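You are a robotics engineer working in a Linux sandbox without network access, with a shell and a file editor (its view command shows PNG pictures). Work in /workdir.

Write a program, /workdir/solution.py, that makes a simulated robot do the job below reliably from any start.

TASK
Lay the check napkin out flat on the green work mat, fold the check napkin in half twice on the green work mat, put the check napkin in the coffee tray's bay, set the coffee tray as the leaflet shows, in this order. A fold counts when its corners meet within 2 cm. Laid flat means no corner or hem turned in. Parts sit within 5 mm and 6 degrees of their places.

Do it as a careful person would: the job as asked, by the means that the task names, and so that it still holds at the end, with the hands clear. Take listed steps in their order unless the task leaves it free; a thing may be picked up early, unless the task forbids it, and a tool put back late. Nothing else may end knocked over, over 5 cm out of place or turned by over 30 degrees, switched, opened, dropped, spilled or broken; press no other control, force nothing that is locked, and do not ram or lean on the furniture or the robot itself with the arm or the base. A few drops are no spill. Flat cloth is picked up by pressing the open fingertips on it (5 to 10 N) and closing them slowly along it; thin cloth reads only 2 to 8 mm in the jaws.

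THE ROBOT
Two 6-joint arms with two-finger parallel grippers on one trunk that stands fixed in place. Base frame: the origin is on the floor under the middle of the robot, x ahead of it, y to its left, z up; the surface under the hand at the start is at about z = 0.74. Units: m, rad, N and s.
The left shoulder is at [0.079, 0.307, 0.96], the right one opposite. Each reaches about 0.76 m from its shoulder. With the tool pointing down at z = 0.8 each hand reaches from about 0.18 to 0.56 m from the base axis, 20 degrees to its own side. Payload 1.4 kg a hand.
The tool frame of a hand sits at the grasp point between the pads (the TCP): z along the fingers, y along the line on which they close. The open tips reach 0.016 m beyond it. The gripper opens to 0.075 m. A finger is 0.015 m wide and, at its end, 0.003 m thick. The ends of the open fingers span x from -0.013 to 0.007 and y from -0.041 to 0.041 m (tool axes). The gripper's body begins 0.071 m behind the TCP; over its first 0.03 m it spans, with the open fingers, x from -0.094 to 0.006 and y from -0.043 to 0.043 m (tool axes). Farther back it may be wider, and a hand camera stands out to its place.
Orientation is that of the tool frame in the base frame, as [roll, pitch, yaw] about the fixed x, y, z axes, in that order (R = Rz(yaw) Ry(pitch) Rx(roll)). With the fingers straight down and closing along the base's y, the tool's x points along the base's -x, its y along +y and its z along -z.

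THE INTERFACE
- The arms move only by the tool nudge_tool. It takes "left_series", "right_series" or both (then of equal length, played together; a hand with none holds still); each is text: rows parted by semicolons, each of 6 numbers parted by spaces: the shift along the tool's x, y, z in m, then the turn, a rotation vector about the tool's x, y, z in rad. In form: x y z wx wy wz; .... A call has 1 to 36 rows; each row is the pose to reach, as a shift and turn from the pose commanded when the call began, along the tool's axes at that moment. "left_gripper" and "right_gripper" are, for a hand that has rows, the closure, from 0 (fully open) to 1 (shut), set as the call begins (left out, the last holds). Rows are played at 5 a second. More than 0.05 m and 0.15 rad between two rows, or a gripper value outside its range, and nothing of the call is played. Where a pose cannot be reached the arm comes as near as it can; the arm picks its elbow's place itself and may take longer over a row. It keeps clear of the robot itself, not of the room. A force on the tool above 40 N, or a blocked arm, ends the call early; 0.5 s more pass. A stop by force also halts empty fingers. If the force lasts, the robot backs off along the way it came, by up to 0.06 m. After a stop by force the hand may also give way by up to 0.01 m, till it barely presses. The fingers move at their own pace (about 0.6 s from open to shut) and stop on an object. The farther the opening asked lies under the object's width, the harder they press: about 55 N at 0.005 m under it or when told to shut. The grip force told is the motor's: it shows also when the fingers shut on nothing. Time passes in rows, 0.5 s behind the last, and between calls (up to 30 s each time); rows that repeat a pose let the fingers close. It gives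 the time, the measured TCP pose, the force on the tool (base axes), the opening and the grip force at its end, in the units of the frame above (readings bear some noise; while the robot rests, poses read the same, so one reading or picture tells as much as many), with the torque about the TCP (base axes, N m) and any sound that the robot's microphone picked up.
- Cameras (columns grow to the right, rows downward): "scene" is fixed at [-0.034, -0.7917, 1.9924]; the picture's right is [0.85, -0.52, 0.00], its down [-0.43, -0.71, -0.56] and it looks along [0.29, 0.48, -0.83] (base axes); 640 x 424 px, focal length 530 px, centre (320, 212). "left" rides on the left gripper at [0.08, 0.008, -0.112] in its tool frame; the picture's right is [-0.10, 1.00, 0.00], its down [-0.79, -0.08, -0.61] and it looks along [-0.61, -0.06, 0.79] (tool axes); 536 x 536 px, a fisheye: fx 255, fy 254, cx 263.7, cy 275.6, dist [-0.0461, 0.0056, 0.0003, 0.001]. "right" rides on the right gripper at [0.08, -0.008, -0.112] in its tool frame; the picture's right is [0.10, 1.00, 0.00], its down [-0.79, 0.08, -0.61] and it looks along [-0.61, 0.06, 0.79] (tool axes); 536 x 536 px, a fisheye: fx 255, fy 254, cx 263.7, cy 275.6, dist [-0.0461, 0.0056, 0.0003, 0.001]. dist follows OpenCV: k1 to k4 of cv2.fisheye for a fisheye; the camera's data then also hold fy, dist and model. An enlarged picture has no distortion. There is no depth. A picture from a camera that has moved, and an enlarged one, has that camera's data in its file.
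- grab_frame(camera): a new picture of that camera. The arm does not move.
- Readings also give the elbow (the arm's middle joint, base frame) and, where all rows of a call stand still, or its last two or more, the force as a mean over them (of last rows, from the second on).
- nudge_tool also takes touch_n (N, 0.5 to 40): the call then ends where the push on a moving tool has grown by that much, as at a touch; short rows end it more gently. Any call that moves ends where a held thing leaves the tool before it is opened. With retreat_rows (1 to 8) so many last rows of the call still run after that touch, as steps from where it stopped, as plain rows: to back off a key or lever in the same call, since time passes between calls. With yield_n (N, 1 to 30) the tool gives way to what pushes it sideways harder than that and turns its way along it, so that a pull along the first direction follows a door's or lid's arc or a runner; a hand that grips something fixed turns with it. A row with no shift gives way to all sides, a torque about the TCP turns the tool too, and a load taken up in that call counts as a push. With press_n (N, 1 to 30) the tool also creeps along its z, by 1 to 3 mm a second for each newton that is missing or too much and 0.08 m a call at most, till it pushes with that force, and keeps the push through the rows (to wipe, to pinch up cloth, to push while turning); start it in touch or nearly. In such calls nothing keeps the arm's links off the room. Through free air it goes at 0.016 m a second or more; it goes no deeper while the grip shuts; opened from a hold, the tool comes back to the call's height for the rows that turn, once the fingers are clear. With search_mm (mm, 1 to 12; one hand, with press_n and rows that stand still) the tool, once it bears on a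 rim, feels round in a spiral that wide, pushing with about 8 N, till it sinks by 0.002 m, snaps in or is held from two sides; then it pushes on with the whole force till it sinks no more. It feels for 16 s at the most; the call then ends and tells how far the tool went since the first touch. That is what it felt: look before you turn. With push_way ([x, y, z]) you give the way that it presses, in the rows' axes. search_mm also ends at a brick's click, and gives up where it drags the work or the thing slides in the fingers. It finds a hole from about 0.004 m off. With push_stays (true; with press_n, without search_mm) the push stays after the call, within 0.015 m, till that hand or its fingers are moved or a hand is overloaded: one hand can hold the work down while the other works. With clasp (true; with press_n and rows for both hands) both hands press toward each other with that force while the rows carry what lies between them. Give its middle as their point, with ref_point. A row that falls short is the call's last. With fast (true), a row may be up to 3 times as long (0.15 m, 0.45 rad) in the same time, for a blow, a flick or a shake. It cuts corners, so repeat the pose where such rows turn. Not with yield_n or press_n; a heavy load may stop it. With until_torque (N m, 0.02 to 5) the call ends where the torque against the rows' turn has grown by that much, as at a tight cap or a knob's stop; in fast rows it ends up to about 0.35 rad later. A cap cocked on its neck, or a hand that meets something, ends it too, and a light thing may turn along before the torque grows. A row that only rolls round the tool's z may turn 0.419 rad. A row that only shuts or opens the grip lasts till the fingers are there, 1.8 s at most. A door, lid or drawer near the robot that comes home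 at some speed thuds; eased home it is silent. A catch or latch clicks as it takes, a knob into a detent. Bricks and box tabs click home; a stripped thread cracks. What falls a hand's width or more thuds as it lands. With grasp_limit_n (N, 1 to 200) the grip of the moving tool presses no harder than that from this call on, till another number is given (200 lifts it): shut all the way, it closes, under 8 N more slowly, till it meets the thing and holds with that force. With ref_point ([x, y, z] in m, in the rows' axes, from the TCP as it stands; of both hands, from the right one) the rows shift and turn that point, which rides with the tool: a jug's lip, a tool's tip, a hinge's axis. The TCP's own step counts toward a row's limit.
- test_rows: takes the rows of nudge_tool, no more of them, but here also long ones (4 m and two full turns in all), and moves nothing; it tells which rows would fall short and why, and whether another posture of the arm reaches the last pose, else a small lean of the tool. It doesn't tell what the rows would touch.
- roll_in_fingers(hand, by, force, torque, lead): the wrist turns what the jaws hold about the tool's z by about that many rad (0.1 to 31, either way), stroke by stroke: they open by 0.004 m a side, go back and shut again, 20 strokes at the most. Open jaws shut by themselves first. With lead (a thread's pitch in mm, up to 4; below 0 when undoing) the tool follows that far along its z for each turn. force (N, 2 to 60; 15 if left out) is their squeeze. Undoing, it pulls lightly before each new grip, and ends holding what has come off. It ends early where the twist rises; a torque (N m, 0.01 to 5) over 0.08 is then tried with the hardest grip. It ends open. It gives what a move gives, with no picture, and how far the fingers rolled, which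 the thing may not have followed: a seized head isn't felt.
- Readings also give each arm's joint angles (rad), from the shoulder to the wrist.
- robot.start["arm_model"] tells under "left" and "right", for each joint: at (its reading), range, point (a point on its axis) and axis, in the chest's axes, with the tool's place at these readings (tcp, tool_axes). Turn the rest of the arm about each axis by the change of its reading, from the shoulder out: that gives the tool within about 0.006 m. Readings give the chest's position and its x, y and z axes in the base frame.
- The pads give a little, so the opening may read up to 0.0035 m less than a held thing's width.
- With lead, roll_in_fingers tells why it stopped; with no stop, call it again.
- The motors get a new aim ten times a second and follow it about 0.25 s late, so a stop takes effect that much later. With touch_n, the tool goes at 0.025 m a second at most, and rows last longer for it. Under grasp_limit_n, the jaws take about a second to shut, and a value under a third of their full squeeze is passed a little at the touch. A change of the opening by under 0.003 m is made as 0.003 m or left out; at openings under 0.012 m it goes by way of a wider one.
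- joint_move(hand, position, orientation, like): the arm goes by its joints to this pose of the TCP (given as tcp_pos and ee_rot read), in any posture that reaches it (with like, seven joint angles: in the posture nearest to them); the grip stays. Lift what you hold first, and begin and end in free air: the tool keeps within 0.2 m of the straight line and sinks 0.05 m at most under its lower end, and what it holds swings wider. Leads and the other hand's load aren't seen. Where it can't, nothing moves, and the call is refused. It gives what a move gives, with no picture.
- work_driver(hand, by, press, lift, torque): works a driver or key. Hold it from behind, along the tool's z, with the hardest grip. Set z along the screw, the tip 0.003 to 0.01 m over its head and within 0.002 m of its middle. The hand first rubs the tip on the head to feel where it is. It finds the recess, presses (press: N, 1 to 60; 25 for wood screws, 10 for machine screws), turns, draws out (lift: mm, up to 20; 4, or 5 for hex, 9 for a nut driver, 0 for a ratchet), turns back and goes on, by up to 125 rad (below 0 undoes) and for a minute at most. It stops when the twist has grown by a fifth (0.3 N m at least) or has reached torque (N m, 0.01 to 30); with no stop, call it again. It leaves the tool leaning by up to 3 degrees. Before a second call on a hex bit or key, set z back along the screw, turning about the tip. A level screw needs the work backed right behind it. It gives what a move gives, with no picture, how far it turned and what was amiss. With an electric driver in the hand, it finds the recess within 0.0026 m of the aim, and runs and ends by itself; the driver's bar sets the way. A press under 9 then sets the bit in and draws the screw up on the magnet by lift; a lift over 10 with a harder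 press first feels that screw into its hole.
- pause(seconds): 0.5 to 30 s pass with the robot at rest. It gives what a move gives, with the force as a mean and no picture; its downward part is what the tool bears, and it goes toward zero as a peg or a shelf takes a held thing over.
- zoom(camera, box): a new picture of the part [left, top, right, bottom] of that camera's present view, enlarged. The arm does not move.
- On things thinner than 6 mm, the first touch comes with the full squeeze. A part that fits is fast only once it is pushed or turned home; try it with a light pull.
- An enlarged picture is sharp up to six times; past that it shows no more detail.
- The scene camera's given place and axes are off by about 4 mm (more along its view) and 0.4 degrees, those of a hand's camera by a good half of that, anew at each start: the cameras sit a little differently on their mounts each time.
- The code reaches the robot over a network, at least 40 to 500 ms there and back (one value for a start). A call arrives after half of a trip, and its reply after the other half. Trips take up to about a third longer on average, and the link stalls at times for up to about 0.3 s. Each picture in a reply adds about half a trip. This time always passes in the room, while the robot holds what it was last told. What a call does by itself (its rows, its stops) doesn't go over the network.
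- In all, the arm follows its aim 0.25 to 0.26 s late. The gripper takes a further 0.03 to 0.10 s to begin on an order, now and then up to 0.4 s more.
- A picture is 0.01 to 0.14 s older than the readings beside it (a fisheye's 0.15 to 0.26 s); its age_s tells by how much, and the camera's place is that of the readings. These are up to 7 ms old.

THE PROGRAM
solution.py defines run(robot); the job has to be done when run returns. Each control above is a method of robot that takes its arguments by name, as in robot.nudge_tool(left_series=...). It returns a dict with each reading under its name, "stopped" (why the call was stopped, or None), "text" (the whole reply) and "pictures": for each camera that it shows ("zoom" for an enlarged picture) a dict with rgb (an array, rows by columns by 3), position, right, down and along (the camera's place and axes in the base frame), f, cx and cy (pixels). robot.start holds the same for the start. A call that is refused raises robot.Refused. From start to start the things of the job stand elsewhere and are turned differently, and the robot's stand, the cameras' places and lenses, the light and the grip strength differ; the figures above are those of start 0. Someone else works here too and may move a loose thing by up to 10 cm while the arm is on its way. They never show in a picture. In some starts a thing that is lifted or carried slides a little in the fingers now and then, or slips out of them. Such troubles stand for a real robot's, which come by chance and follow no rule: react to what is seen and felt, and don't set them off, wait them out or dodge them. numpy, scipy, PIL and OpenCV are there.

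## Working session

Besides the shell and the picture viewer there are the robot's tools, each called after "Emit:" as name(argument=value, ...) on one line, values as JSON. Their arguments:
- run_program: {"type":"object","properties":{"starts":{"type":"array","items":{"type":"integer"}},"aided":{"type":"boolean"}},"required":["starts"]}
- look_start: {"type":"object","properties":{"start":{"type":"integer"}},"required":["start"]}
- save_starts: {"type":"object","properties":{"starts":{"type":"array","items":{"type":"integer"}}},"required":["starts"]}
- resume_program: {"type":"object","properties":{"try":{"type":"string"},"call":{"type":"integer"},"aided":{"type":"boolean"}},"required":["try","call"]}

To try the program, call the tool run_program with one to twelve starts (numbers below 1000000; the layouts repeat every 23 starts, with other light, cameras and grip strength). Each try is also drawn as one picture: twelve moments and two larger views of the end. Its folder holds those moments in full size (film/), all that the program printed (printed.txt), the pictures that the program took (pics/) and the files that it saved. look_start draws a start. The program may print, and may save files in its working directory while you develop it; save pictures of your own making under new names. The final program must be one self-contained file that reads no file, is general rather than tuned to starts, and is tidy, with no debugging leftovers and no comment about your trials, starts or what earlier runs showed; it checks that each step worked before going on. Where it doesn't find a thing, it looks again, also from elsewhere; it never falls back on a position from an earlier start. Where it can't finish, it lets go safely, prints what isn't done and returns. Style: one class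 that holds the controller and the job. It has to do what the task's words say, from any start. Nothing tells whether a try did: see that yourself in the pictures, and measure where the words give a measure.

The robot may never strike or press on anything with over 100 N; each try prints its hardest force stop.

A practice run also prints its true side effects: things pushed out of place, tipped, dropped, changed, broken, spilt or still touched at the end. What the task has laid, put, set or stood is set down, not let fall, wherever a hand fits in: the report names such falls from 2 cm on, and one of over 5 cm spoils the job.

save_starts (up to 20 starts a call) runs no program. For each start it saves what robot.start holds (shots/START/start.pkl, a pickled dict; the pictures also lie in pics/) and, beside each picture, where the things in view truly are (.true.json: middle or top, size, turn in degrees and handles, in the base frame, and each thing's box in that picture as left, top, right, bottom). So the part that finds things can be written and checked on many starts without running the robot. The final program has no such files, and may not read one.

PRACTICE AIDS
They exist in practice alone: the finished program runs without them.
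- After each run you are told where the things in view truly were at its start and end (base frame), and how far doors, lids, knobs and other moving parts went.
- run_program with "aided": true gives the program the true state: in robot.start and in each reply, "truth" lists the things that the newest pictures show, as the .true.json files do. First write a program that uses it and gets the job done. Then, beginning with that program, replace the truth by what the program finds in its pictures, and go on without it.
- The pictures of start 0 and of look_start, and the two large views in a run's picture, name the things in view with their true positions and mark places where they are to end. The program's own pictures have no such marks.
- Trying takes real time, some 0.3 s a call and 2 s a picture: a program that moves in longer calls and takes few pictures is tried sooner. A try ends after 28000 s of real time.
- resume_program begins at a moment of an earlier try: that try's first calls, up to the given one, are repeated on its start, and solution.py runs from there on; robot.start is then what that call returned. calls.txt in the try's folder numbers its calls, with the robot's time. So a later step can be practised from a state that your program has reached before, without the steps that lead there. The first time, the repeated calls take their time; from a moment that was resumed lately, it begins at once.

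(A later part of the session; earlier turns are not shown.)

Emit:
run_program(starts=[112,113,114,115,116,117,118,119,120,121,122,123])

```text
start 112: the program ran to its end; ended at 848 s after 489 calls; force stops 0; side effects: none; picture: runs/119_start112/film.png
truly, at the start (base frame, m): check napkin middle [0.481, -0.015, 0.763], its own corners [[0.52, 0.113, 0.743], [0.489, -0.004, 0.74], [0.372, -0.11, 0.741], [0.527, -0.024, 0.751]], 20% lying open; coffee tray's bay top [0.441, -0.325, 0.746], turned -88.0 degrees; coffee tray middle [0.536, -0.321, 0.75], turned -88.0 degrees; blue coffee beaker middle [0.334, 0.34, 0.771], turned -87.0 degrees; blue coffee beaker middle [0.424, 0.26, 0.771], turned -87.0 degrees; cream pourer middle [0.509, 0.265, 0.778], turned -87.0 degrees; small tumbler middle [0.504, 0.35, 0.782], turned -87.0 degrees; small tumbler middle [0.594, 0.27, 0.782], turned -87.0 degrees; yellow sugar pot middle [0.419, 0.345, 0.77], turned -87.0 degrees; sugar pot lid middle [0.339, 0.256, 0.759], turned -87.0 degrees; crockery tray middle [0.464, 0.305, 0.746], turned -87.0 degrees
truly, at the end (base frame, m): check napkin middle [0.439, -0.328, 0.749], its own corners [[0.359, -0.251, 0.751], [0.363, -0.243, 0.748], [0.361, -0.242, 0.747], [0.361, -0.25, 0.747]], 26% lying open; green work mat top [0.52, 0.0, 0.74], turned 0.0 degrees; coffee tray's bay top [0.434, -0.329, 0.746], turned -87.0 degrees; coffee tray middle [0.529, -0.324, 0.75], turned -87.0 degrees; blue coffee beaker middle [0.598, -0.395, 0.772], turned 139.0 degrees; blue coffee beaker middle [0.59, -0.246, 0.772], turned 139.0 degrees; cream pourer middle [0.595, -0.32, 0.779], turned 106.0 degrees; small tumbler middle [0.68, -0.241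, 0.783], turned 128.0 degrees; small tumbler middle [0.688, -0.392, 0.783], turned 152.0 degrees; yellow sugar pot middle [0.684, -0.316, 0.771], turned 94.0 degrees; sugar pot lid middle [0.684, -0.315, 0.803], turned 161.0 degrees; crockery tray middle [0.464, 0.305, 0.746], turned -87.0 degrees
65 s: the napkin lies 21% open, not neat
110 s: spreading step done: tips
115 s: the napkin lies 59% open, not neat
166 s: spreading step done: hem
171 s: the napkin lies 102% open, flat
220 s: the napkin lies 52% open, folded once
305 s: the napkin lies 27% open, folded twice
344 s: the napkin lies neatly in the bay
412 s: a step failed: the tumbler has moved
468 s: the tumbler is in its place, far right
518 s: the tumbler is in its place, far left
565 s: the pot is in its place, far middle
609 s: the lid is in its place, far middle
654 s: the beaker is in its place, near right
706 s: the beaker is in its place, near left
766 s: the pourer is in its place, near middle
The job is done.

start 113: the program ran to its end; ended at 1030 s after 535 calls; force stops 0; side effects: none; picture: runs/119_start113/film.png
truly, at the start (base frame, m): check napkin middle [0.48, 0.084, 0.764], its own corners [[0.519, 0.213, 0.743], [0.489, 0.096, 0.74], [0.37, -0.002, 0.747], [0.528, 0.073, 0.758]], 21% lying open; coffee tray's bay top [0.413, -0.095, 0.746], turned -91.0 degrees; coffee tray middle [0.508, -0.097, 0.75], turned -91.0 degrees; blue coffee beaker middle [0.346, 0.502, 0.771], turned -87.0 degrees; blue coffee beaker middle [0.435, 0.422, 0.771], turned -87.0 degrees; cream pourer middle [0.52, 0.426, 0.778], turned -87.0 degrees; small tumbler middle [0.516, 0.511, 0.782], turned -87.0 degrees; small tumbler middle [0.605, 0.431, 0.782], turned -87.0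 degrees; yellow sugar pot middle [0.431, 0.507, 0.77], turned -87.0 degrees; sugar pot lid middle [0.351, 0.417, 0.759], turned -87.0 degrees; crockery tray middle [0.476, 0.466, 0.746], turned -87.0 degrees
truly, at the end (base frame, m): check napkin middle [0.426, -0.092, 0.75], its own corners [[0.355, -0.008, 0.748], [0.362, -0.001, 0.751], [0.364, 0.014, 0.747], [0.355, -0.012, 0.749]], 26% lying open; green work mat top [0.52, 0.1, 0.74], turned 0.0 degrees; coffee tray's bay top [0.414, -0.093, 0.746], turned -91.0 degrees; coffee tray middle [0.509, -0.095, 0.75], turned -91.0 degrees; blue coffee beaker middle [0.346, 0.502, 0.771], turned -87.0 degrees; blue coffee beaker middle [0.435, 0.422, 0.771], turned -87.0 degrees; cream pourer middle [0.52, 0.426, 0.778], turned -87.0 degrees; small tumbler middle [0.516, 0.511, 0.782], turned -87.0 degrees; small tumbler middle [0.662, -0.175, 0.783], turned 155.0 degrees; yellow sugar pot middle [0.431, 0.507, 0.77], turned -87.0 degrees; sugar pot lid middle [0.351, 0.417, 0.759], turned -87.0 degrees; crockery tray middle [0.476, 0.466, 0.746], turned -87.0 degrees
62 s: the napkin lies 26% open, not neat
105 s: spreading step done: tips
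111 s: the napkin lies 58% open, not neat
162 s: spreading step done: hem
167 s: the napkin lies 101% open, not neat
181 s: spreading step done: turn
189 s: the napkin lies 96% open, not neat
228 s: spreading step done: sides
234 s: the napkin lies 64% open, not neat
286 s: spreading step done: hem
290 s: the napkin lies 103% open, flat
368 s: the napkin lies 53% open, folded once
463 s: the napkin lies 27% open, folded twice
502 s: the napkin lies neatly in the bay
630 s: the tumbler is in its place, far right
690 s: a step failed: the tumbler has moved
738 s: a step failed: the hand can't get at the tumbler
812 s: a step failed: the tumbler has moved
886 s: a step failed: the tumbler has moved
949 s: a step failed: the tumbler has moved
Not done: set the coffee tray

start 114: the program ran to its end; ended at 1843 s after 925 calls; force stops 0; side effects: none; picture: runs/119_start114/film.png
truly, at the start (base frame, m): check napkin middle [0.481, 0.035, 0.763], its own corners [[0.52, 0.163, 0.743], [0.489, 0.046, 0.74], [0.372, -0.06, 0.741], [0.527, 0.026, 0.751]], 20% lying open; coffee tray's bay top [0.441, -0.267, 0.746], turned -101.0 degrees; coffee tray middle [0.534, -0.285, 0.75], turned -101.0 degrees; blue coffee beaker middle [0.354, 0.42, 0.771], turned -87.0 degrees; blue coffee beaker middle [0.444, 0.34, 0.771], turned -87.0 degrees; cream pourer middle [0.529, 0.345, 0.778], turned -87.0 degrees; small tumbler middle [0.524, 0.43, 0.782], turned -87.0 degrees; small tumbler middle [0.614, 0.35, 0.782], turned -87.0 degrees; yellow sugar pot middle [0.439, 0.425, 0.77], turned -87.0 degrees; sugar pot lid middle [0.359, 0.335, 0.759], turned -87.0 degrees; crockery tray middle [0.484, 0.385, 0.746], turned -87.0 degrees
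truly, at the end (base frame, m): check napkin middle [0.454, 0.005, 0.744], its own corners [[0.293, -0.13, 0.766], [0.31, 0.125, 0.765], [0.62, 0.165, 0.741], [0.611, -0.164, 0.743]], 87% lying open; green work mat top [0.52, 0.05, 0.74], turned 0.0 degrees; coffee tray's bay top [0.436, -0.259, 0.746], turned -101.0 degrees; coffee tray middle [0.529, -0.278, 0.75], turned -101.0 degrees; blue coffee beaker middle [0.354, 0.42, 0.771], turned -87.0 degrees; blue coffee beaker middle [0.444, 0.34, 0.771], turned -87.0 degrees; cream pourer middle [0.529, 0.345, 0.778], turned -87.0 degrees; small tumbler middle [0.524, 0.43, 0.782], turned -87.0 degrees; small tumbler middle [0.614, 0.35, 0.782], turned -87.0 degrees; yellow sugar pot middle [0.439, 0.425, 0.77], turned -87.0 degrees; sugar pot lid middle [0.359, 0.335, 0.759], turned -87.0 degrees; crockery tray middle [0.484, 0.385, 0.746], turned -87.0 degrees
81 s: the napkin lies 21% open, not neat
130 s: spreading step done: tips
136 s: the napkin lies 60% open, not neat
197 s: spreading step done: hem
203 s: the napkin lies 100% open, flat
275 s: the napkin lies 52% open, folded once
369 s: the napkin lies 27% open, folded twice
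412 s: the napkin doesn't lie neatly in the bay
443 s: the napkin lies 23% open, not neat
493 s: spreading step done: tips
499 s: the napkin lies 32% open, not neat
552 s: spreading step done: tips
558 s: the napkin lies 39% open, not neat
614 s: spreading step done: tips
621 s: the napkin lies 59% open, not neat
663 s: spreading step done: tips
670 s: the napkin lies 85% open, not neat
716 s: spreading step done: sides
722 s: the napkin lies 62% open, not neat
783 s: spreading step done: hem
789 s: the napkin lies 101% open, not neat
835 s: spreading step done: sides
842 s: the napkin lies 64% open, not neat
902 s: spreading step done: hem
907 s: the napkin lies 102% open, not neat
954 s: spreading step done: sides
960 s: the napkin lies 65% open, not neat
1019 s: spreading step done: hem
1024 s: the napkin lies 103% open, not neat
1040 s: spreading step done: turn
1049 s: the napkin lies 97% open, not neat
1095 s: spreading step done: sides
1102 s: the napkin lies 64% open, not neat
1161 s: spreading step done: hem
1166 s: the napkin lies 97% open, not neat
1181 s: spreading step done: turn
1188 s: the napkin lies 95% open, not neat
1234 s: spreading step done: sides
1240 s: the napkin lies 62% open, not neat
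1300 s: spreading step done: hem
1305 s: the napkin lies 101% open, not neat
1345 s: spreading step done: sides
1352 s: the napkin lies 65% open, not neat
1411 s: spreading step done: hem
1416 s: the napkin lies 102% open, not neat
1462 s: spreading step done: tips
1468 s: the napkin lies 43% open, not neat
1534 s: spreading step done: hem
1539 s: the napkin lies 98% open, not neat
1582 s: spreading step done: sides
1589 s: the napkin lies 64% open, not neat
1651 s: spreading step done: hem
1657 s: the napkin lies 101% open, not neat
1671 s: spreading step done: turn
1682 s: the napkin lies 87% open, not neat
1731 s: spreading step done: sides
1738 s: the napkin lies 66% open, not neat
1799 s: spreading step done: hem
1799 s: a step failed: the napkin doesn't come out neat
Not done: fold the napkin and put it in the bay; set the coffee tray

start 115: the program ran to its end; ended at 777 s after 512 calls; force stops 0; side effects: none; picture: runs/119_start115/film.png
truly, at the start (base frame, m): check napkin middle [0.481, -0.065, 0.763], its own corners [[0.52, 0.063, 0.743], [0.489, -0.054, 0.74], [0.372, -0.16, 0.741], [0.527, -0.074, 0.751]], 20% lying open; coffee tray's bay top [0.476, -0.371, 0.746], turned -75.0 degrees; coffee tray middle [0.567, -0.346, 0.75], turned -75.0 degrees; blue coffee beaker middle [0.34, 0.325, 0.771], turned -94.0 degrees; blue coffee beaker middle [0.419, 0.234, 0.771], turned -94.0 degrees; cream pourer middle [0.504, 0.229, 0.778], turned -94.0 degrees; small tumbler middle [0.51, 0.313, 0.782], turned -94.0 degrees; small tumbler middle [0.589, 0.223, 0.782], turned -94.0 degrees; yellow sugar pot middle [0.425, 0.319, 0.77], turned -94.0 degrees; sugar pot lid middle [0.335, 0.24, 0.759], turned -94.0 degrees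; crockery tray middle [0.465, 0.274, 0.746], turned -94.0 degrees
truly, at the end (base frame, m): check napkin middle [0.468, -0.371, 0.749], its own corners [[0.373, -0.316, 0.749], [0.372, -0.311, 0.748], [0.373, -0.308, 0.747], [0.375, -0.315, 0.746]], 26% lying open; green work mat top [0.52, -0.05, 0.74], turned 0.0 degrees; coffee tray's bay top [0.465, -0.37, 0.746], turned -77.0 degrees; coffee tray middle [0.558, -0.348, 0.75], turned -77.0 degrees; blue coffee beaker middle [0.638, -0.406, 0.772], turned 148.0 degrees; blue coffee beaker middle [0.604, -0.26, 0.772], turned 152.0 degrees; cream pourer middle [0.621, -0.332, 0.779], turned 118.0 degrees; small tumbler middle [0.725, -0.385, 0.783], turned 163.0 degrees; small tumbler middle [0.691, -0.241, 0.783], turned 161.0 degrees; yellow sugar pot middle [0.709, -0.313, 0.771], turned 94.0 degrees; sugar pot lid middle [0.709, -0.313, 0.803], turned -114.0 degrees; crockery tray middle [0.465, 0.274, 0.746], turned -94.0 degrees
64 s: the napkin lies 21% open, not neat
107 s: spreading step done: tips
112 s: the napkin lies 56% open, not neat
162 s: spreading step done: hem
167 s: the napkin lies 102% open, flat
209 s: the napkin lies 52% open, folded once
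282 s: the napkin lies 27% open, folded twice
317 s: the napkin lies neatly in the bay
393 s: the tumbler is in its place, far right
439 s: the tumbler is in its place, far left
485 s: the pot is in its place, far middle
508 s: a step failed: the lid has moved
561 s: the lid is in its place, far middle
629 s: the beaker is in its place, near right
675 s: the beaker is in its place, near left
718 s: the pourer is in its place, near middle
The job is done.

start 116: the program ran to its end; ended at 785 s after 459 calls; force stops 0; side effects: none; picture: runs/119_start116/film.png
truly, at the start (base frame, m): check napkin middle [0.481, 0.035, 0.763], its own corners [[0.52, 0.163, 0.743], [0.489, 0.046, 0.74], [0.372, -0.06, 0.741], [0.527, 0.026, 0.751]], 20% lying open; coffee tray's bay top [0.424, -0.297, 0.746], turned -101.0 degrees; coffee tray middle [0.517, -0.315, 0.75], turned -101.0 degrees; blue coffee beaker middle [0.371, 0.426, 0.771], turned -97.0 degrees; blue coffee beaker middle [0.444, 0.331, 0.771], turned -97.0 degrees; cream pourer middle [0.529, 0.32, 0.778], turned -97.0 degrees; small tumbler middle [0.54, 0.404, 0.782], turned -97.0 degrees; small tumbler middle [0.613, 0.309, 0.782], turned -97.0 degrees; yellow sugar pot middle [0.456, 0.415, 0.77], turned -97.0 degrees; sugar pot lid middle [0.36, 0.342, 0.759], turned -97.0 degrees; crockery tray middle [0.492, 0.367, 0.746], turned -97.0 degrees
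truly, at the end (base frame, m): check napkin middle [0.417, -0.296, 0.749], its own corners [[0.353, -0.205, 0.752], [0.356, -0.2, 0.752], [0.356, -0.198, 0.747], [0.356, -0.207, 0.746]], 25% lying open; green work mat top [0.52, 0.05, 0.74], turned 0.0 degrees; coffee tray's bay top [0.425, -0.299, 0.746], turned -101.0 degrees; coffee tray middle [0.518, -0.317, 0.75], turned -101.0 degrees; blue coffee beaker middle [0.596, -0.255, 0.772], turned 101.0 degrees; blue coffee beaker middle [0.568, -0.402, 0.772], turned 129.0 degrees; cream pourer middle [0.581, -0.328, 0.779], turned 147.0 degrees; small tumbler middle [0.656, -0.42, 0.783], turned 134.0 degrees; small tumbler middle [0.684, -0.272, 0.783], turned 135.0 degrees; yellow sugar pot middle [0.67, -0.345, 0.771], turned 55.0 degrees; sugar pot lid middle [0.67, -0.344, 0.803], turned 134.0 degrees; crockery tray middle [0.492, 0.367, 0.746], turned -97.0 degrees
57 s: the napkin lies 21% open, not neat
98 s: spreading step done: tips
103 s: the napkin lies 59% open, not neat
153 s: spreading step done: hem
158 s: the napkin lies 102% open, flat
211 s: the napkin lies 52% open, folded once
290 s: the napkin lies 27% open, folded twice
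328 s: the napkin lies neatly in the bay
414 s: the tumbler is in its place, far right
462 s: the tumbler is in its place, far left
510 s: the pot is in its place, far middle
551 s: the lid is in its place, far middle
595 s: the beaker is in its place, near right
654 s: the beaker is in its place, near left
715 s: the pourer is in its place, near middle
The job is done.

start 117: the program ran to its end; ended at 737 s after 481 calls; force stops 0; side effects: none; picture: runs/119_start117/film.png
truly, at the start (base frame, m): check napkin middle [0.481, -0.065, 0.763], its own corners [[0.52, 0.063, 0.743], [0.489, -0.054, 0.74], [0.372, -0.16, 0.741], [0.527, -0.074, 0.751]], 20% lying open; green work mat top [0.52, -0.05, 0.74], turned 0.0 degrees; coffee tray's bay top [0.444, -0.341, 0.746], turned -85.0 degrees; coffee tray middle [0.539, -0.333, 0.75], turned -85.0 degrees; blue coffee beaker middle [0.368, 0.288, 0.771], turned -85.0 degrees; blue coffee beaker middle [0.46, 0.21, 0.771], turned -85.0 degrees; cream pourer middle [0.545, 0.218, 0.778], turned -85.0 degrees; small tumbler middle [0.538, 0.302, 0.782], turned -85.0 degrees; small tumbler middle [0.629, 0.225, 0.782], turned -85.0 degrees; yellow sugar pot middle [0.453, 0.295, 0.77], turned -85.0 degrees; sugar pot lid middle [0.375, 0.203, 0.759], turned -85.0 degrees; crockery tray middle [0.499, 0.256, 0.746], turned -85.0 degrees
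truly, at the end (base frame, m): check napkin middle [0.435, -0.352, 0.749], its own corners [[0.358, -0.278, 0.757], [0.357, -0.27, 0.748], [0.355, -0.268, 0.747], [0.357, -0.278, 0.747]], 27% lying open; green work mat top [0.52, -0.05, 0.74], turned 0.0 degrees; coffee tray's bay top [0.432, -0.347, 0.746], turned -88.0 degrees; coffee tray middle [0.527, -0.344, 0.75], turned -88.0 degrees; blue coffee beaker middle [0.594, -0.416, 0.772], turned 176.0 degrees; blue coffee beaker middle [0.589, -0.266, 0.772], turned 149.0 degrees; cream pourer middle [0.591, -0.341, 0.779], turned -176.0 degrees; small tumbler middle [0.683, -0.413, 0.783], turned 157.0 degrees; small tumbler middle [0.678, -0.263, 0.783], turned 159.0 degrees; yellow sugar pot middle [0.68, -0.337, 0.771], turned 102.0 degrees; sugar pot lid middle [0.68, -0.336, 0.803], turned 169.0 degrees; crockery tray middle [0.499, 0.256, 0.746], turned -85.0 degrees
56 s: the napkin lies 22% open, not neat
94 s: spreading step done: tips
99 s: the napkin lies 61% open, not neat
146 s: spreading step done: hem
151 s: the napkin lies 100% open, flat
190 s: the napkin lies 53% open, folded once
264 s: the napkin lies 28% open, folded twice
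298 s: the napkin lies neatly in the bay
375 s: the tumbler is in its place, far right
418 s: the tumbler is in its place, far left
455 s: the pot is in its place, far middle
498 s: the lid is in its place, far middle
563 s: the beaker is in its place, near right
608 s: the beaker is in its place, near left
646 s: the pourer is in its place, near middle
The job is done.

start 118: the program ran to its end; ended at 984 s after 613 calls; force stops 0; side effects: none; picture: runs/119_start118/film.png
truly, at the start (base frame, m): check napkin middle [0.425, 0.035, 0.762], its own corners [[0.462, 0.161, 0.741], [0.439, 0.046, 0.74], [0.321, -0.051, 0.747], [0.468, 0.016, 0.775]], 21% lying open; green work mat top [0.47, 0.05, 0.74], turned 0.0 degrees; coffee tray's bay top [0.346, -0.141, 0.746], turned -94.0 degrees; coffee tray middle [0.441, -0.147, 0.75], turned -94.0 degrees; blue coffee beaker middle [0.29, 0.402, 0.771], turned -78.0 degrees; blue coffee beaker middle [0.391, 0.337, 0.771], turned -78.0 degrees; cream pourer middle [0.474, 0.356, 0.778], turned -78.0 degrees; small tumbler middle [0.456, 0.439, 0.782], turned -78.0 degrees; small tumbler middle [0.557, 0.374, 0.782], turned -78.0 degrees; yellow sugar pot middle [0.373, 0.42, 0.77], turned -78.0 degrees; sugar pot lid middle [0.308, 0.319, 0.759], turned -78.0 degrees; crockery tray middle [0.423, 0.388, 0.746], turned -78.0 degrees
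truly, at the end (base frame, m): check napkin middle [0.377, -0.145, 0.751], its own corners [[0.318, -0.044, 0.75], [0.313, -0.042, 0.75], [0.312, -0.047, 0.747], [0.351, -0.054, 0.753]], 25% lying open; green work mat top [0.47, 0.05, 0.74], turned 0.0 degrees; coffee tray's bay top [0.357, -0.142, 0.746], turned -97.0 degrees; coffee tray middle [0.451, -0.154, 0.75], turned -97.0 degrees; blue coffee beaker middle [0.506, -0.235, 0.772], turned 130.0 degrees; blue coffee beaker middle [0.525, -0.088, 0.772], turned 134.0 degrees; cream pourer middle [0.515, -0.161, 0.779], turned -178.0 degrees; small tumbler middle [0.615, -0.099, 0.783], turned 135.0 degrees; small tumbler middle [0.595, -0.246, 0.783], turned 177.0 degrees; yellow sugar pot middle [0.605, -0.173, 0.771], turned 150.0 degrees; sugar pot lid middle [0.606, -0.173, 0.803], turned 158.0 degrees; crockery tray middle [0.423, 0.388, 0.746], turned -78.0 degrees
61 s: the napkin lies 27% open, not neat
100 s: spreading step done: tips
106 s: the napkin lies 59% open, not neat
158 s: spreading step done: hem
162 s: the napkin lies 104% open, flat
213 s: the napkin lies 52% open, not neat
264 s: spreading step done: hem
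269 s: the napkin lies 104% open, not neat
282 s: spreading step done: turn
288 s: the napkin lies 99% open, not neat
318 s: spreading step done: sides
324 s: the napkin lies 67% open, not neat
370 s: spreading step done: hem
374 s: the napkin lies 104% open, flat
430 s: the napkin lies 51% open, folded once
512 s: the napkin lies 26% open, folded twice
549 s: the napkin lies neatly in the bay
645 s: the tumbler is in its place, far right
689 s: the tumbler is in its place, far left
732 s: the pot is in its place, far middle
776 s: the lid is in its place, far middle
820 s: the beaker is in its place, near right
867 s: the beaker is in its place, near left
909 s: the pourer is in its place, near middle
The job is done.

start 119: the program ran to its end; ended at 1164 s after 758 calls; force stops 0; side effects: none; picture: runs/119_start119/film.png
truly, at the start (base frame, m): check napkin middle [0.478, 0.038, 0.763], its own corners [[0.519, 0.164, 0.743], [0.489, 0.046, 0.74], [0.37, -0.049, 0.741], [0.52, 0.039, 0.769]], 19% lying open; coffee tray's bay top [0.461, -0.21, 0.746], turned -92.0 degrees; coffee tray middle [0.556, -0.213, 0.75], turned -92.0 degrees; blue coffee beaker middle [0.373, 0.469, 0.771], turned -93.0 degrees; blue coffee beaker middle [0.453, 0.38, 0.771], turned -93.0 degrees; cream pourer middle [0.538, 0.375, 0.778], turned -93.0 degrees; small tumbler middle [0.542, 0.46, 0.782], turned -93.0 degrees; small tumbler middle [0.623, 0.371, 0.782], turned -93.0 degrees; yellow sugar pot middle [0.457, 0.465, 0.77], turned -93.0 degrees; sugar pot lid middle [0.368, 0.384, 0.759], turned -93.0 degrees; crockery tray middle [0.498, 0.42, 0.746], turned -93.0 degrees
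truly, at the end (base frame, m): check napkin middle [0.468, -0.206, 0.749], its own corners [[0.404, -0.119, 0.758], [0.404, -0.111, 0.747], [0.406, -0.11, 0.748], [0.403, -0.117, 0.758]], 26% lying open; green work mat top [0.52, 0.05, 0.74], turned 0.0 degrees; coffee tray's bay top [0.461, -0.211, 0.746], turned -92.0 degrees; coffee tray middle [0.556, -0.214, 0.75], turned -92.0 degrees; blue coffee beaker middle [0.618, -0.291, 0.772], turned 123.0 degrees; blue coffee beaker middle [0.623, -0.141, 0.772], turned 129.0 degrees; cream pourer middle [0.621, -0.216, 0.779], turned 152.0 degrees; small tumbler middle [0.709, -0.293, 0.783], turned 146.0 degrees; small tumbler middle [0.713, -0.145, 0.783], turned 147.0 degrees; yellow sugar pot middle [0.712, -0.219, 0.771], turned 144.0 degrees; sugar pot lid middle [0.712, -0.218, 0.803], turned 145.0 degrees; crockery tray middle [0.498, 0.42, 0.746], turned -93.0 degrees
54 s: the napkin lies 21% open, not neat
72 s: a step failed: a pinch came up empty
88 s: the napkin lies 23% open, not neat
120 s: spreading step done: tips
124 s: the napkin lies 44% open, not neat
170 s: spreading step done: hem
175 s: the napkin lies 86% open, not neat
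188 s: spreading step done: turn
193 s: the napkin lies 88% open, not neat
229 s: spreading step done: sides
234 s: the napkin lies 62% open, not neat
281 s: spreading step done: hem
286 s: the napkin lies 90% open, not neat
300 s: spreading step done: turn
304 s: the napkin lies 90% open, not neat
339 s: spreading step done: sides
344 s: the napkin lies 63% open, not neat
389 s: spreading step done: hem
394 s: the napkin lies 101% open, not neat
406 s: spreading step done: turn
414 s: the napkin lies 100% open, not neat
446 s: spreading step done: sides
452 s: the napkin lies 65% open, not neat
501 s: spreading step done: hem
506 s: the napkin lies 101% open, not neat
538 s: spreading step done: sides
544 s: the napkin lies 65% open, not neat
592 s: spreading step done: hem
596 s: the napkin lies 104% open, flat
663 s: the napkin lies 53% open, folded once
741 s: the napkin lies 27% open, folded twice
776 s: the napkin lies neatly in the bay
856 s: the tumbler is in its place, far right
899 s: the tumbler is in its place, far left
942 s: the pot is in its place, far middle
985 s: the lid is in its place, far middle
1027 s: the beaker is in its place, near right
1065 s: the beaker is in its place, near left
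1106 s: the pourer is in its place, near middle
The job is done.

start 120: the program ran to its end; ended at 971 s after 577 calls; force stops 0; side effects: none; picture: runs/119_start120/film.png
truly, at the start (base frame, m): check napkin middle [0.431, 0.135, 0.763], its own corners [[0.47, 0.263, 0.743], [0.439, 0.146, 0.74], [0.322, 0.04, 0.741], [0.477, 0.126, 0.751]], 20% lying open; coffee tray's bay top [0.422, -0.134, 0.746], turned -80.0 degrees; coffee tray middle [0.515, -0.117, 0.75], turned -80.0 degrees; blue coffee beaker middle [0.289, 0.535, 0.771], turned -94.0 degrees; blue coffee beaker middle [0.368, 0.444, 0.771], turned -94.0 degrees; cream pourer middle [0.453, 0.438, 0.778], turned -94.0 degrees; small tumbler middle [0.459, 0.523, 0.782], turned -94.0 degrees; small tumbler middle [0.538, 0.432, 0.782], turned -94.0 degrees; yellow sugar pot middle [0.374, 0.529, 0.77], turned -94.0 degrees; sugar pot lid middle [0.283, 0.45, 0.759], turned -94.0 degrees; crockery tray middle [0.413, 0.483, 0.746], turned -94.0 degrees
truly, at the end (base frame, m): check napkin middle [0.419, -0.132, 0.75], its own corners [[0.326, -0.059, 0.747], [0.337, -0.062, 0.751], [0.335, -0.056, 0.75], [0.328, -0.065, 0.748]], 25% lying open; green work mat top [0.47, 0.15, 0.74], turned 0.0 degrees; coffee tray's bay top [0.426, -0.135, 0.746], turned -80.0 degrees; coffee tray middle [0.52, -0.119, 0.75], turned -80.0 degrees; blue coffee beaker middle [0.597, -0.181, 0.772], turned 111.0 degrees; blue coffee beaker middle [0.571, -0.033, 0.772], turned 77.0 degrees; cream pourer middle [0.583, -0.107, 0.779], turned 164.0 degrees; small tumbler middle [0.685, -0.165, 0.783], turned 141.0 degrees; small tumbler middle [0.659, -0.017, 0.783], turned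 115.0 degrees; yellow sugar pot middle [0.672, -0.091, 0.771], turned 60.0 degrees; sugar pot lid middle [0.672, -0.09, 0.803], turned 121.0 degrees; crockery tray middle [0.413, 0.483, 0.746], turned -94.0 degrees
61 s: the napkin lies 22% open, not neat
103 s: spreading step done: tips
107 s: the napkin lies 48% open, not neat
160 s: spreading step done: hem
165 s: the napkin lies 98% open, not neat
180 s: spreading step done: turn
187 s: the napkin lies 94% open, not neat
220 s: spreading step done: sides
226 s: the napkin lies 65% open, not neat
280 s: spreading step done: hem
285 s: the napkin lies 102% open, flat
338 s: the napkin lies 50% open, folded once
373 s: a step failed: the cloth has bunched in the jaws
399 s: the napkin lies 49% open, folded once
485 s: the napkin lies 26% open, folded twice
522 s: the napkin lies neatly in the bay
614 s: the tumbler is in its place, far right
661 s: the tumbler is in its place, far left
707 s: the pot is in its place, far middle
772 s: the lid is in its place, far middle
822 s: the beaker is in its place, near right
865 s: the beaker is in its place, near left
908 s: the pourer is in its place, near middle
The job is done.

start 121: the program ran to its end; ended at 718 s after 463 calls; force stops 0; side effects: none; picture: runs/119_start121/film.png
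truly, at the start (base frame, m): check napkin middle [0.481, -0.065, 0.763], its own corners [[0.52, 0.063, 0.743], [0.489, -0.054, 0.74], [0.372, -0.16, 0.741], [0.527, -0.074, 0.751]], 20% lying open; coffee tray's bay top [0.478, -0.372, 0.746], turned -104.0 degrees; coffee tray middle [0.57, -0.395, 0.75], turned -104.0 degrees; blue coffee beaker middle [0.364, 0.262, 0.771], turned -82.0 degrees; blue coffee beaker middle [0.459, 0.189, 0.771], turned -82.0 degrees; cream pourer middle [0.543, 0.2, 0.778], turned -82.0 degrees; small tumbler middle [0.532, 0.285, 0.782], turned -82.0 degrees; small tumbler middle [0.628, 0.212, 0.782], turned -82.0 degrees; yellow sugar pot middle [0.448, 0.273, 0.77], turned -82.0 degrees; sugar pot lid middle [0.375, 0.178, 0.759], turned -82.0 degrees; crockery tray middle [0.496, 0.237, 0.746], turned -82.0 degrees
truly, at the end (base frame, m): check napkin middle [0.482, -0.382, 0.752], its own corners [[0.446, -0.284, 0.75], [0.447, -0.278, 0.748], [0.447, -0.278, 0.747], [0.442, -0.286, 0.747]], 25% lying open; green work mat top [0.52, -0.05, 0.74], turned 0.0 degrees; coffee tray's bay top [0.476, -0.38, 0.746], turned -104.0 degrees; coffee tray middle [0.568, -0.403, 0.75], turned -104.0 degrees; blue coffee beaker middle [0.612, -0.492, 0.772], turned 142.0 degrees; blue coffee beaker middle [0.65, -0.346, 0.772], turned 127.0 degrees; cream pourer middle [0.631, -0.419, 0.779], turned 170.0 degrees; small tumbler middle [0.737, -0.368, 0.783], turned 131.0 degrees; small tumbler middle [0.7, -0.513, 0.783], turned 151.0 degrees; yellow sugar pot middle [0.718, -0.441, 0.771], turned 88.0 degrees; sugar pot lid middle [0.719, -0.441, 0.803], turned 178.0 degrees; crockery tray middle [0.496, 0.237, 0.746], turned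 -82.0 degrees
58 s: the napkin lies 21% open, not neat
95 s: spreading step done: tips
99 s: the napkin lies 60% open, not neat
147 s: spreading step done: hem
152 s: the napkin lies 100% open, flat
186 s: the napkin lies 51% open, folded once
258 s: the napkin lies 27% open, folded twice
294 s: the napkin lies neatly in the bay
372 s: the tumbler is in its place, far right
427 s: the tumbler is in its place, far left
472 s: the pot is in its place, far middle
524 s: the lid is in its place, far middle
563 s: the beaker is in its place, near right
604 s: the beaker is in its place, near left
649 s: the pourer is in its place, near middle
The job is done.

start 122: the program ran to its end; ended at 950 s after 604 calls; force stops 0; side effects: none; picture: runs/119_start122/film.png
truly, at the start (base frame, m): check napkin middle [0.429, 0.136, 0.767], its own corners [[0.462, 0.262, 0.742], [0.439, 0.146, 0.74], [0.318, 0.054, 0.76], [0.474, 0.121, 0.755]], 20% lying open; coffee tray's bay top [0.46, -0.057, 0.746], turned -88.0 degrees; coffee tray middle [0.555, -0.053, 0.75], turned -88.0 degrees; blue coffee beaker middle [0.312, 0.468, 0.771], turned -92.0 degrees; blue coffee beaker middle [0.394, 0.38, 0.771], turned -92.0 degrees; cream pourer middle [0.479, 0.377, 0.778], turned -92.0 degrees; small tumbler middle [0.482, 0.462, 0.782], turned -92.0 degrees; small tumbler middle [0.564, 0.375, 0.782], turned -92.0 degrees; yellow sugar pot middle [0.397, 0.465, 0.77], turned -92.0 degrees; sugar pot lid middle [0.309, 0.383, 0.759], turned -92.0 degrees; crockery tray middle [0.438, 0.421, 0.746], turned -92.0 degrees
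truly, at the end (base frame, m): check napkin middle [0.459, -0.053, 0.749], its own corners [[0.38, 0.022, 0.751], [0.381, 0.026, 0.749], [0.375, 0.022, 0.748], [0.375, 0.02, 0.747]], 25% lying open; green work mat top [0.47, 0.15, 0.74], turned 0.0 degrees; coffee tray's bay top [0.454, -0.053, 0.746], turned -86.0 degrees; coffee tray middle [0.549, -0.047, 0.75], turned -86.0 degrees; blue coffee beaker middle [0.618, -0.117, 0.772], turned 121.0 degrees; blue coffee beaker middle [0.609, 0.033, 0.772], turned 116.0 degrees; cream pourer middle [0.614, -0.043, 0.779], turned 168.0 degrees; small tumbler middle [0.709, -0.111, 0.783], turned 150.0 degrees; small tumbler middle [0.699, 0.039, 0.783], turned 94.0 degrees; yellow sugar pot middle [0.704, -0.036, 0.771], turned 63.0 degrees; sugar pot lid middle [0.704, -0.036, 0.803], turned 127.0 degrees; crockery tray middle [0.438, 0.421, 0.746], turned -92.0 degrees
57 s: the napkin lies 27% open, not neat
92 s: spreading step done: tips
97 s: the napkin lies 48% open, not neat
148 s: spreading step done: hem
153 s: the napkin lies 99% open, not neat
181 s: spreading step done: sides
186 s: the napkin lies 66% open, not neat
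235 s: spreading step done: hem
239 s: the napkin lies 102% open, flat
278 s: the napkin lies 52% open, folded once
316 s: a step failed: the cloth has bunched in the jaws
339 s: the napkin lies 50% open, folded once
422 s: the napkin lies 26% open, folded twice
458 s: the napkin lies neatly in the bay
540 s: the tumbler is in its place, far right
568 s: a step failed: the tumbler has moved
628 s: the tumbler is in its place, far left
659 s: a step failed: stopped in row 6 (left hand): the held thing left the tool; the commanded pose is now the measured one
709 s: the pot is in its place, far middle
749 s: the lid is in its place, far middle
790 s: the beaker is in its place, near right
836 s: the beaker is in its place, near left
876 s: the pourer is in its place, near middle
The job is done.

start 123: the program ran to its end; ended at 684 s after 440 calls; force stops 0; side effects: none; picture: runs/119_start123/film.png
truly, at the start (base frame, m): check napkin middle [0.481, 0.085, 0.763], its own corners [[0.52, 0.213, 0.743], [0.489, 0.096, 0.74], [0.372, -0.01, 0.741], [0.527, 0.076, 0.751]], 20% lying open; coffee tray's bay top [0.524, -0.193, 0.746], turned -86.0 degrees; coffee tray middle [0.619, -0.186, 0.75], turned -86.0 degrees; blue coffee beaker middle [0.33, 0.41, 0.771], turned -82.0 degrees; blue coffee beaker middle [0.426, 0.339, 0.771], turned -82.0 degrees; cream pourer middle [0.51, 0.351, 0.778], turned -82.0 degrees; small tumbler middle [0.498, 0.435, 0.782], turned -82.0 degrees; small tumbler middle [0.594, 0.364, 0.782], turned -82.0 degrees; yellow sugar pot middle [0.414, 0.423, 0.77], turned -82.0 degrees; sugar pot lid middle [0.342, 0.326, 0.759], turned -82.0 degrees; crockery tray middle [0.462, 0.387, 0.746], turned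 -82.0 degrees
truly, at the end (base frame, m): check napkin middle [0.51, -0.199, 0.752], its own corners [[0.429, -0.129, 0.752], [0.429, -0.124, 0.749], [0.431, -0.118, 0.747], [0.432, -0.128, 0.747]], 25% lying open; green work mat top [0.52, 0.1, 0.74], turned 0.0 degrees; coffee tray's bay top [0.521, -0.192, 0.746], turned -85.0 degrees; coffee tray middle [0.616, -0.184, 0.75], turned -85.0 degrees; blue coffee beaker middle [0.687, -0.252, 0.772], turned 143.0 degrees; blue coffee beaker middle [0.674, -0.102, 0.772], turned 148.0 degrees; cream pourer middle [0.68, -0.177, 0.779], turned -175.0 degrees; small tumbler middle [0.763, -0.095, 0.783], turned 148.0 degrees; small tumbler middle [0.776, -0.244, 0.783], turned 170.0 degrees; yellow sugar pot middle [0.769, -0.169, 0.771], turned 83.0 degrees; sugar pot lid middle [0.768, -0.169, 0.803], turned 167.0 degrees; crockery tray middle [0.462, 0.387, 0.746], turned -82.0 degrees
56 s: the napkin lies 21% open, not neat
92 s: spreading step done: tips
97 s: the napkin lies 53% open, not neat
143 s: spreading step done: hem
148 s: the napkin lies 99% open, flat
190 s: the napkin lies 51% open, folded once
262 s: the napkin lies 27% open, folded twice
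296 s: the napkin lies neatly in the bay
370 s: the tumbler is in its place, far right
409 s: the tumbler is in its place, far left
451 s: the pot is in its place, far middle
488 s: the lid is in its place, far middle
529 s: the beaker is in its place, near right
579 s: the beaker is in its place, near left
621 s: the pourer is in its place, near middle
The job is done.
```

```bash
cd /workdir; cat src/m_parts.py | sed -n 1,140p
```

```text
    # ------------------------------------------------------------ setting the crockery

    def set_parts(self, tray=None):
        """Kind and foot of the parts that stand in the coffee tray."""
        return [(kind, seat_of(self.tray if tray is None else tray, kind, hole)) for kind, hole in SETTING[:self.done]]

    def room_for_hand(self, tips, axes, opening, parts):
        """How far the left hand stays from parts, the trunk and the leaflet, in rows of poses."""
        balls = hand_balls(opening)
        points = tips[:, None] + balls[:, :3] @ axes.transpose(0, 2, 1)
        leaflet = 0.19 + 0.2 * (points[..., 2] - TABLE) - unplaced(self.crockery, points)[..., 0]
        walls = (np.minimum(points[..., 0] - TRUNK + 0.015, leaflet) - balls[:, 3]).min(1)
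        return np.minimum(walls, room_among(parts, points, balls[:, 3]))

    def plan_grip(self, kind, foot, seat, others):
        """The lean in which to handle a part, and the headings in which to take and to set it."""
        arm, width = self.arms["left"], PARTS[kind]["width"]
        leans, turns = np.arange(0, 46, 5), np.arange(-100, 101, 10)
        merits, headings = [], []
        for place, opening in ((foot, width + TAKE_GAP), (seat, width + SET_GAP)):
            headings.append(heading_of(place[:2] - self.shoulder("left")) + turns)
            poses = [gripping(kind, place, heading, lean) for lean in leans for heading in headings[-1]]
            tips, axes = map(np.array, zip(*poses))
            reached = inverse(arm, tips - 0.01 * UP, axes)[1] & inverse(arm, at_height(tips, TABLE + 0.155), axes)[1]
            room = self.room_for_hand(tips, axes, opening, not_at(place, others))
            merit = np.where(reached & (room > 0.001), np.log(np.clip(room, 0.001, 0.014)), -np.inf)
            merits.append(merit.reshape(len(leans), -1) - 0.003 * np.abs(turns))
        total = merits[0].max(1) + merits[1].max(1) - 0.012 * leans
        best = total.argmax()
        if np.isinf(total[best]):
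            raise Trouble(f"the hand can't get at the {kind}")
        self.pr("PLAN", kind, leans[best], [(round(h[m[best].argmax()]), turns[m[best].argmax()], round(1000 * np.exp(m[best].max() + 0.003 * abs(turns[m[best].argmax()])))) for h, m in zip(headings, merits)])
        return leans[best], *(heading[merit[best].argmax()] for heading, merit in zip(headings, merits))

    def survey_parts(self):
        """Kind and foot of the parts that are still to be set; of two alike, the plainer one first."""
        hand, kinds, views, found = "left", [kind for kind, _ in SETTING[self.done:]], [], []
        places = placed(self.crockery, grid((-0.03, 0), CROCKERY_HALF + [0.04, 0.09], 0.003))
        for *place, z, turn in ((-0.03, 0, 0.17, 0), (-0.09, -0.1, 0.17, 25), (-0.03, 0.1, 0.17, -25),
                                (0.04, -0.06, 0.19, 15), (-0.1, 0, 0.22, 0)):
            place = placed(self.crockery, place)
            stance = self.stance(hand, place, [(self.crockery[2] + turn, 0)], (TABLE + z,))
            if not stance:
                continue
            self.travel({hand: standing(place, z, *stance), "right": self.parked("right")},
                        opening={hand: JAW}, hold=1)
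            views.append(self.look(hand))
            self.sight_tray(views[-1])
            if len(views) > 1:
                found = find_parts(list(map(self.calibrated, views)), self.crockery, kinds, places,
                                   ~within(self.tray, TRAY_HALF + 0.015, places), self.set_parts())
                self.found(found)
                if min(score for score, _, _ in found) > 0.5:
                    break
        return [(kind, foot) for score, kind, foot in found if score > 0.35]

    def carried(self, offset):
        """Where a point is that rides with the left hand."""
        tip, axes = self.pose("left")
        return tip + axes @ offset

    def approach(self, target, axes, offset, within):
        """Bring a point that rides with the left hand down to a target. Each joint turns one way
        only, so that friction holds the arm back alike on the further way down."""
        hand, arm = "left", self.arms["left"]
        tip = target - axes @ offset + max(0, self.goal[hand][0][2] - self.pose(hand)[0][2]) * UP
        self.move({hand: (tip + 0.018 * UP, axes)}, pace=0.02)
        for _ in range(4):
            joints, reached = inverse(arm, tip + np.outer((0.018, 0.008, 0), UP), [axes] * 3)
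            if not reached.all():
                raise Trouble("a pose is out of reach")
            lag = np.sign(joints[2] - joints[0]) * FRICTION_LAG
            self.play({hand: list(joints[[0, 0, 0, 1, 2]] + np.outer((-1.5, -1.5, 0.5, 1, 1), lag))})
            arm.update(joints=joints[2], lag=lag)
            self.goal[hand] = tip, axes
            miss = self.carried(offset) - target
            self.pr("APPR", (1000 * miss).round(1))
            if length(miss * [1, 1, 0.4]) < within:
                return
            tip = tip - 0.8 * miss

    def sink(self, level, depth, axes, offset):
        """Lower the part in the jaws from an approach into a hole, pressing lightly. Where it comes
        to bear, rub it to and fro till it drops in. Gives how far above the hole's floor it stays."""
        hand = "left"
        floor = self.goal[hand][0] + (level - self.carried(offset)[2]) * UP
        for step in np.arange(depth - 0.005, -0.006, -0.004):
            self.move({hand: (floor + step * UP, axes)}, pace=0.005)
            for radius, turn, leeway in ((0.007, 0, 0.001), (0.011, 45, 0.003), (0, 0, 0.003)):
                height = self.carried(offset)[2] - level
                self.pr("STEP %.0f %.1f" % (1000 * step, 1000 * height), self.reply["left_contact_force"])
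                if height < max(step + 0.0032, leeway):
                    break
                if not radius:
                    return height
                strokes = radius * way(heading_of(axes[:, 1]) + turn + np.array([0, 180, 90, 270]))
                self.move({hand: [(floor + np.r_[stroke, step], axes) for stroke in (*strokes, (0, 0))]}, pace=0.005)
        return height

    def holds(self, kind):
        return abs(self.width("left") - PARTS[kind]["width"] + 0.001) < 0.005

    def take_part(self, kind, foot, heading, lean, others):
        """Look closely at a part and grip it. Gives the way from the fingertips to its foot, in
        the tool's axes."""
        hand = "left"
        tip, axes = gripping(kind, foot, heading, lean)
        self.travel({hand: (at_height(tip, foot[2] + height_of(kind) + 0.018), axes)},
                    opening={hand: PARTS[kind]["width"] + TAKE_GAP}, pace=0.035, hold=1)
        view, near = self.look(hand), grid(foot, 0.016, 0.002)
        ahead = [part for part in others if length(part[1] - view["position"]) < length(foot - view["position"])]
        score, _, foot = find_parts([view], self.crockery, [kind], near, True, ahead)[0]
        if score < (0.45 if kind == "tumbler" else 0.3):
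            raise Trouble(f"the {kind} has moved")
        foot = refine_part(view, kind, foot, covered(view, ahead, 0))
        self.note("close %.2f" % score, kind, foot)
        tip, axes = gripping(kind, foot, heading, lean)
        self.move({hand: (at_height(tip, self.goal[hand][0][2]), axes)})
        self.approach(tip, axes, np.zeros(3), within=0.0025)
        self.jaws({hand: 0}, grasp_limit_n=GRIP_FORCE)
        self.pr("GRIP", kind, self.width(hand))
        if not self.holds(kind):
            raise Trouble(f"the {kind} isn't in the jaws")
        self.goal[hand] = tip, axes = self.pose(hand)
        return (foot - tip) @ axes * [1, 0, 1]

    def carry_part(self, kind, offset, seat, heading, others):
        """Carry the part in the jaws over a seat, as low as the others and the arm's sag allow."""
        hand = "left"
        tip, axes = self.goal[hand]
        foot = tip + axes @ offset
        shares = np.linspace(0, 1, 25)
        turned = about_z(shares * wrap(heading - heading_of(axes[:, 1]) + 90)) @ axes
        ring = at_height(radius_of(kind) * way(np.arange(0, 360, 20)), 0.0)
        for z in np.arange(max(seat[2], BAY_FLOOR) + 0.027, TABLE + 0.1, 0.005):
            feet = at_height(foot + shares[:, None] * (seat - foot), z)
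            tips = feet - turned @ offset
            room = np.minimum(room_among(others, feet[:, None] + ring, 0),
                              self.room_for_hand(tips, turned, self.width(hand), others))
```

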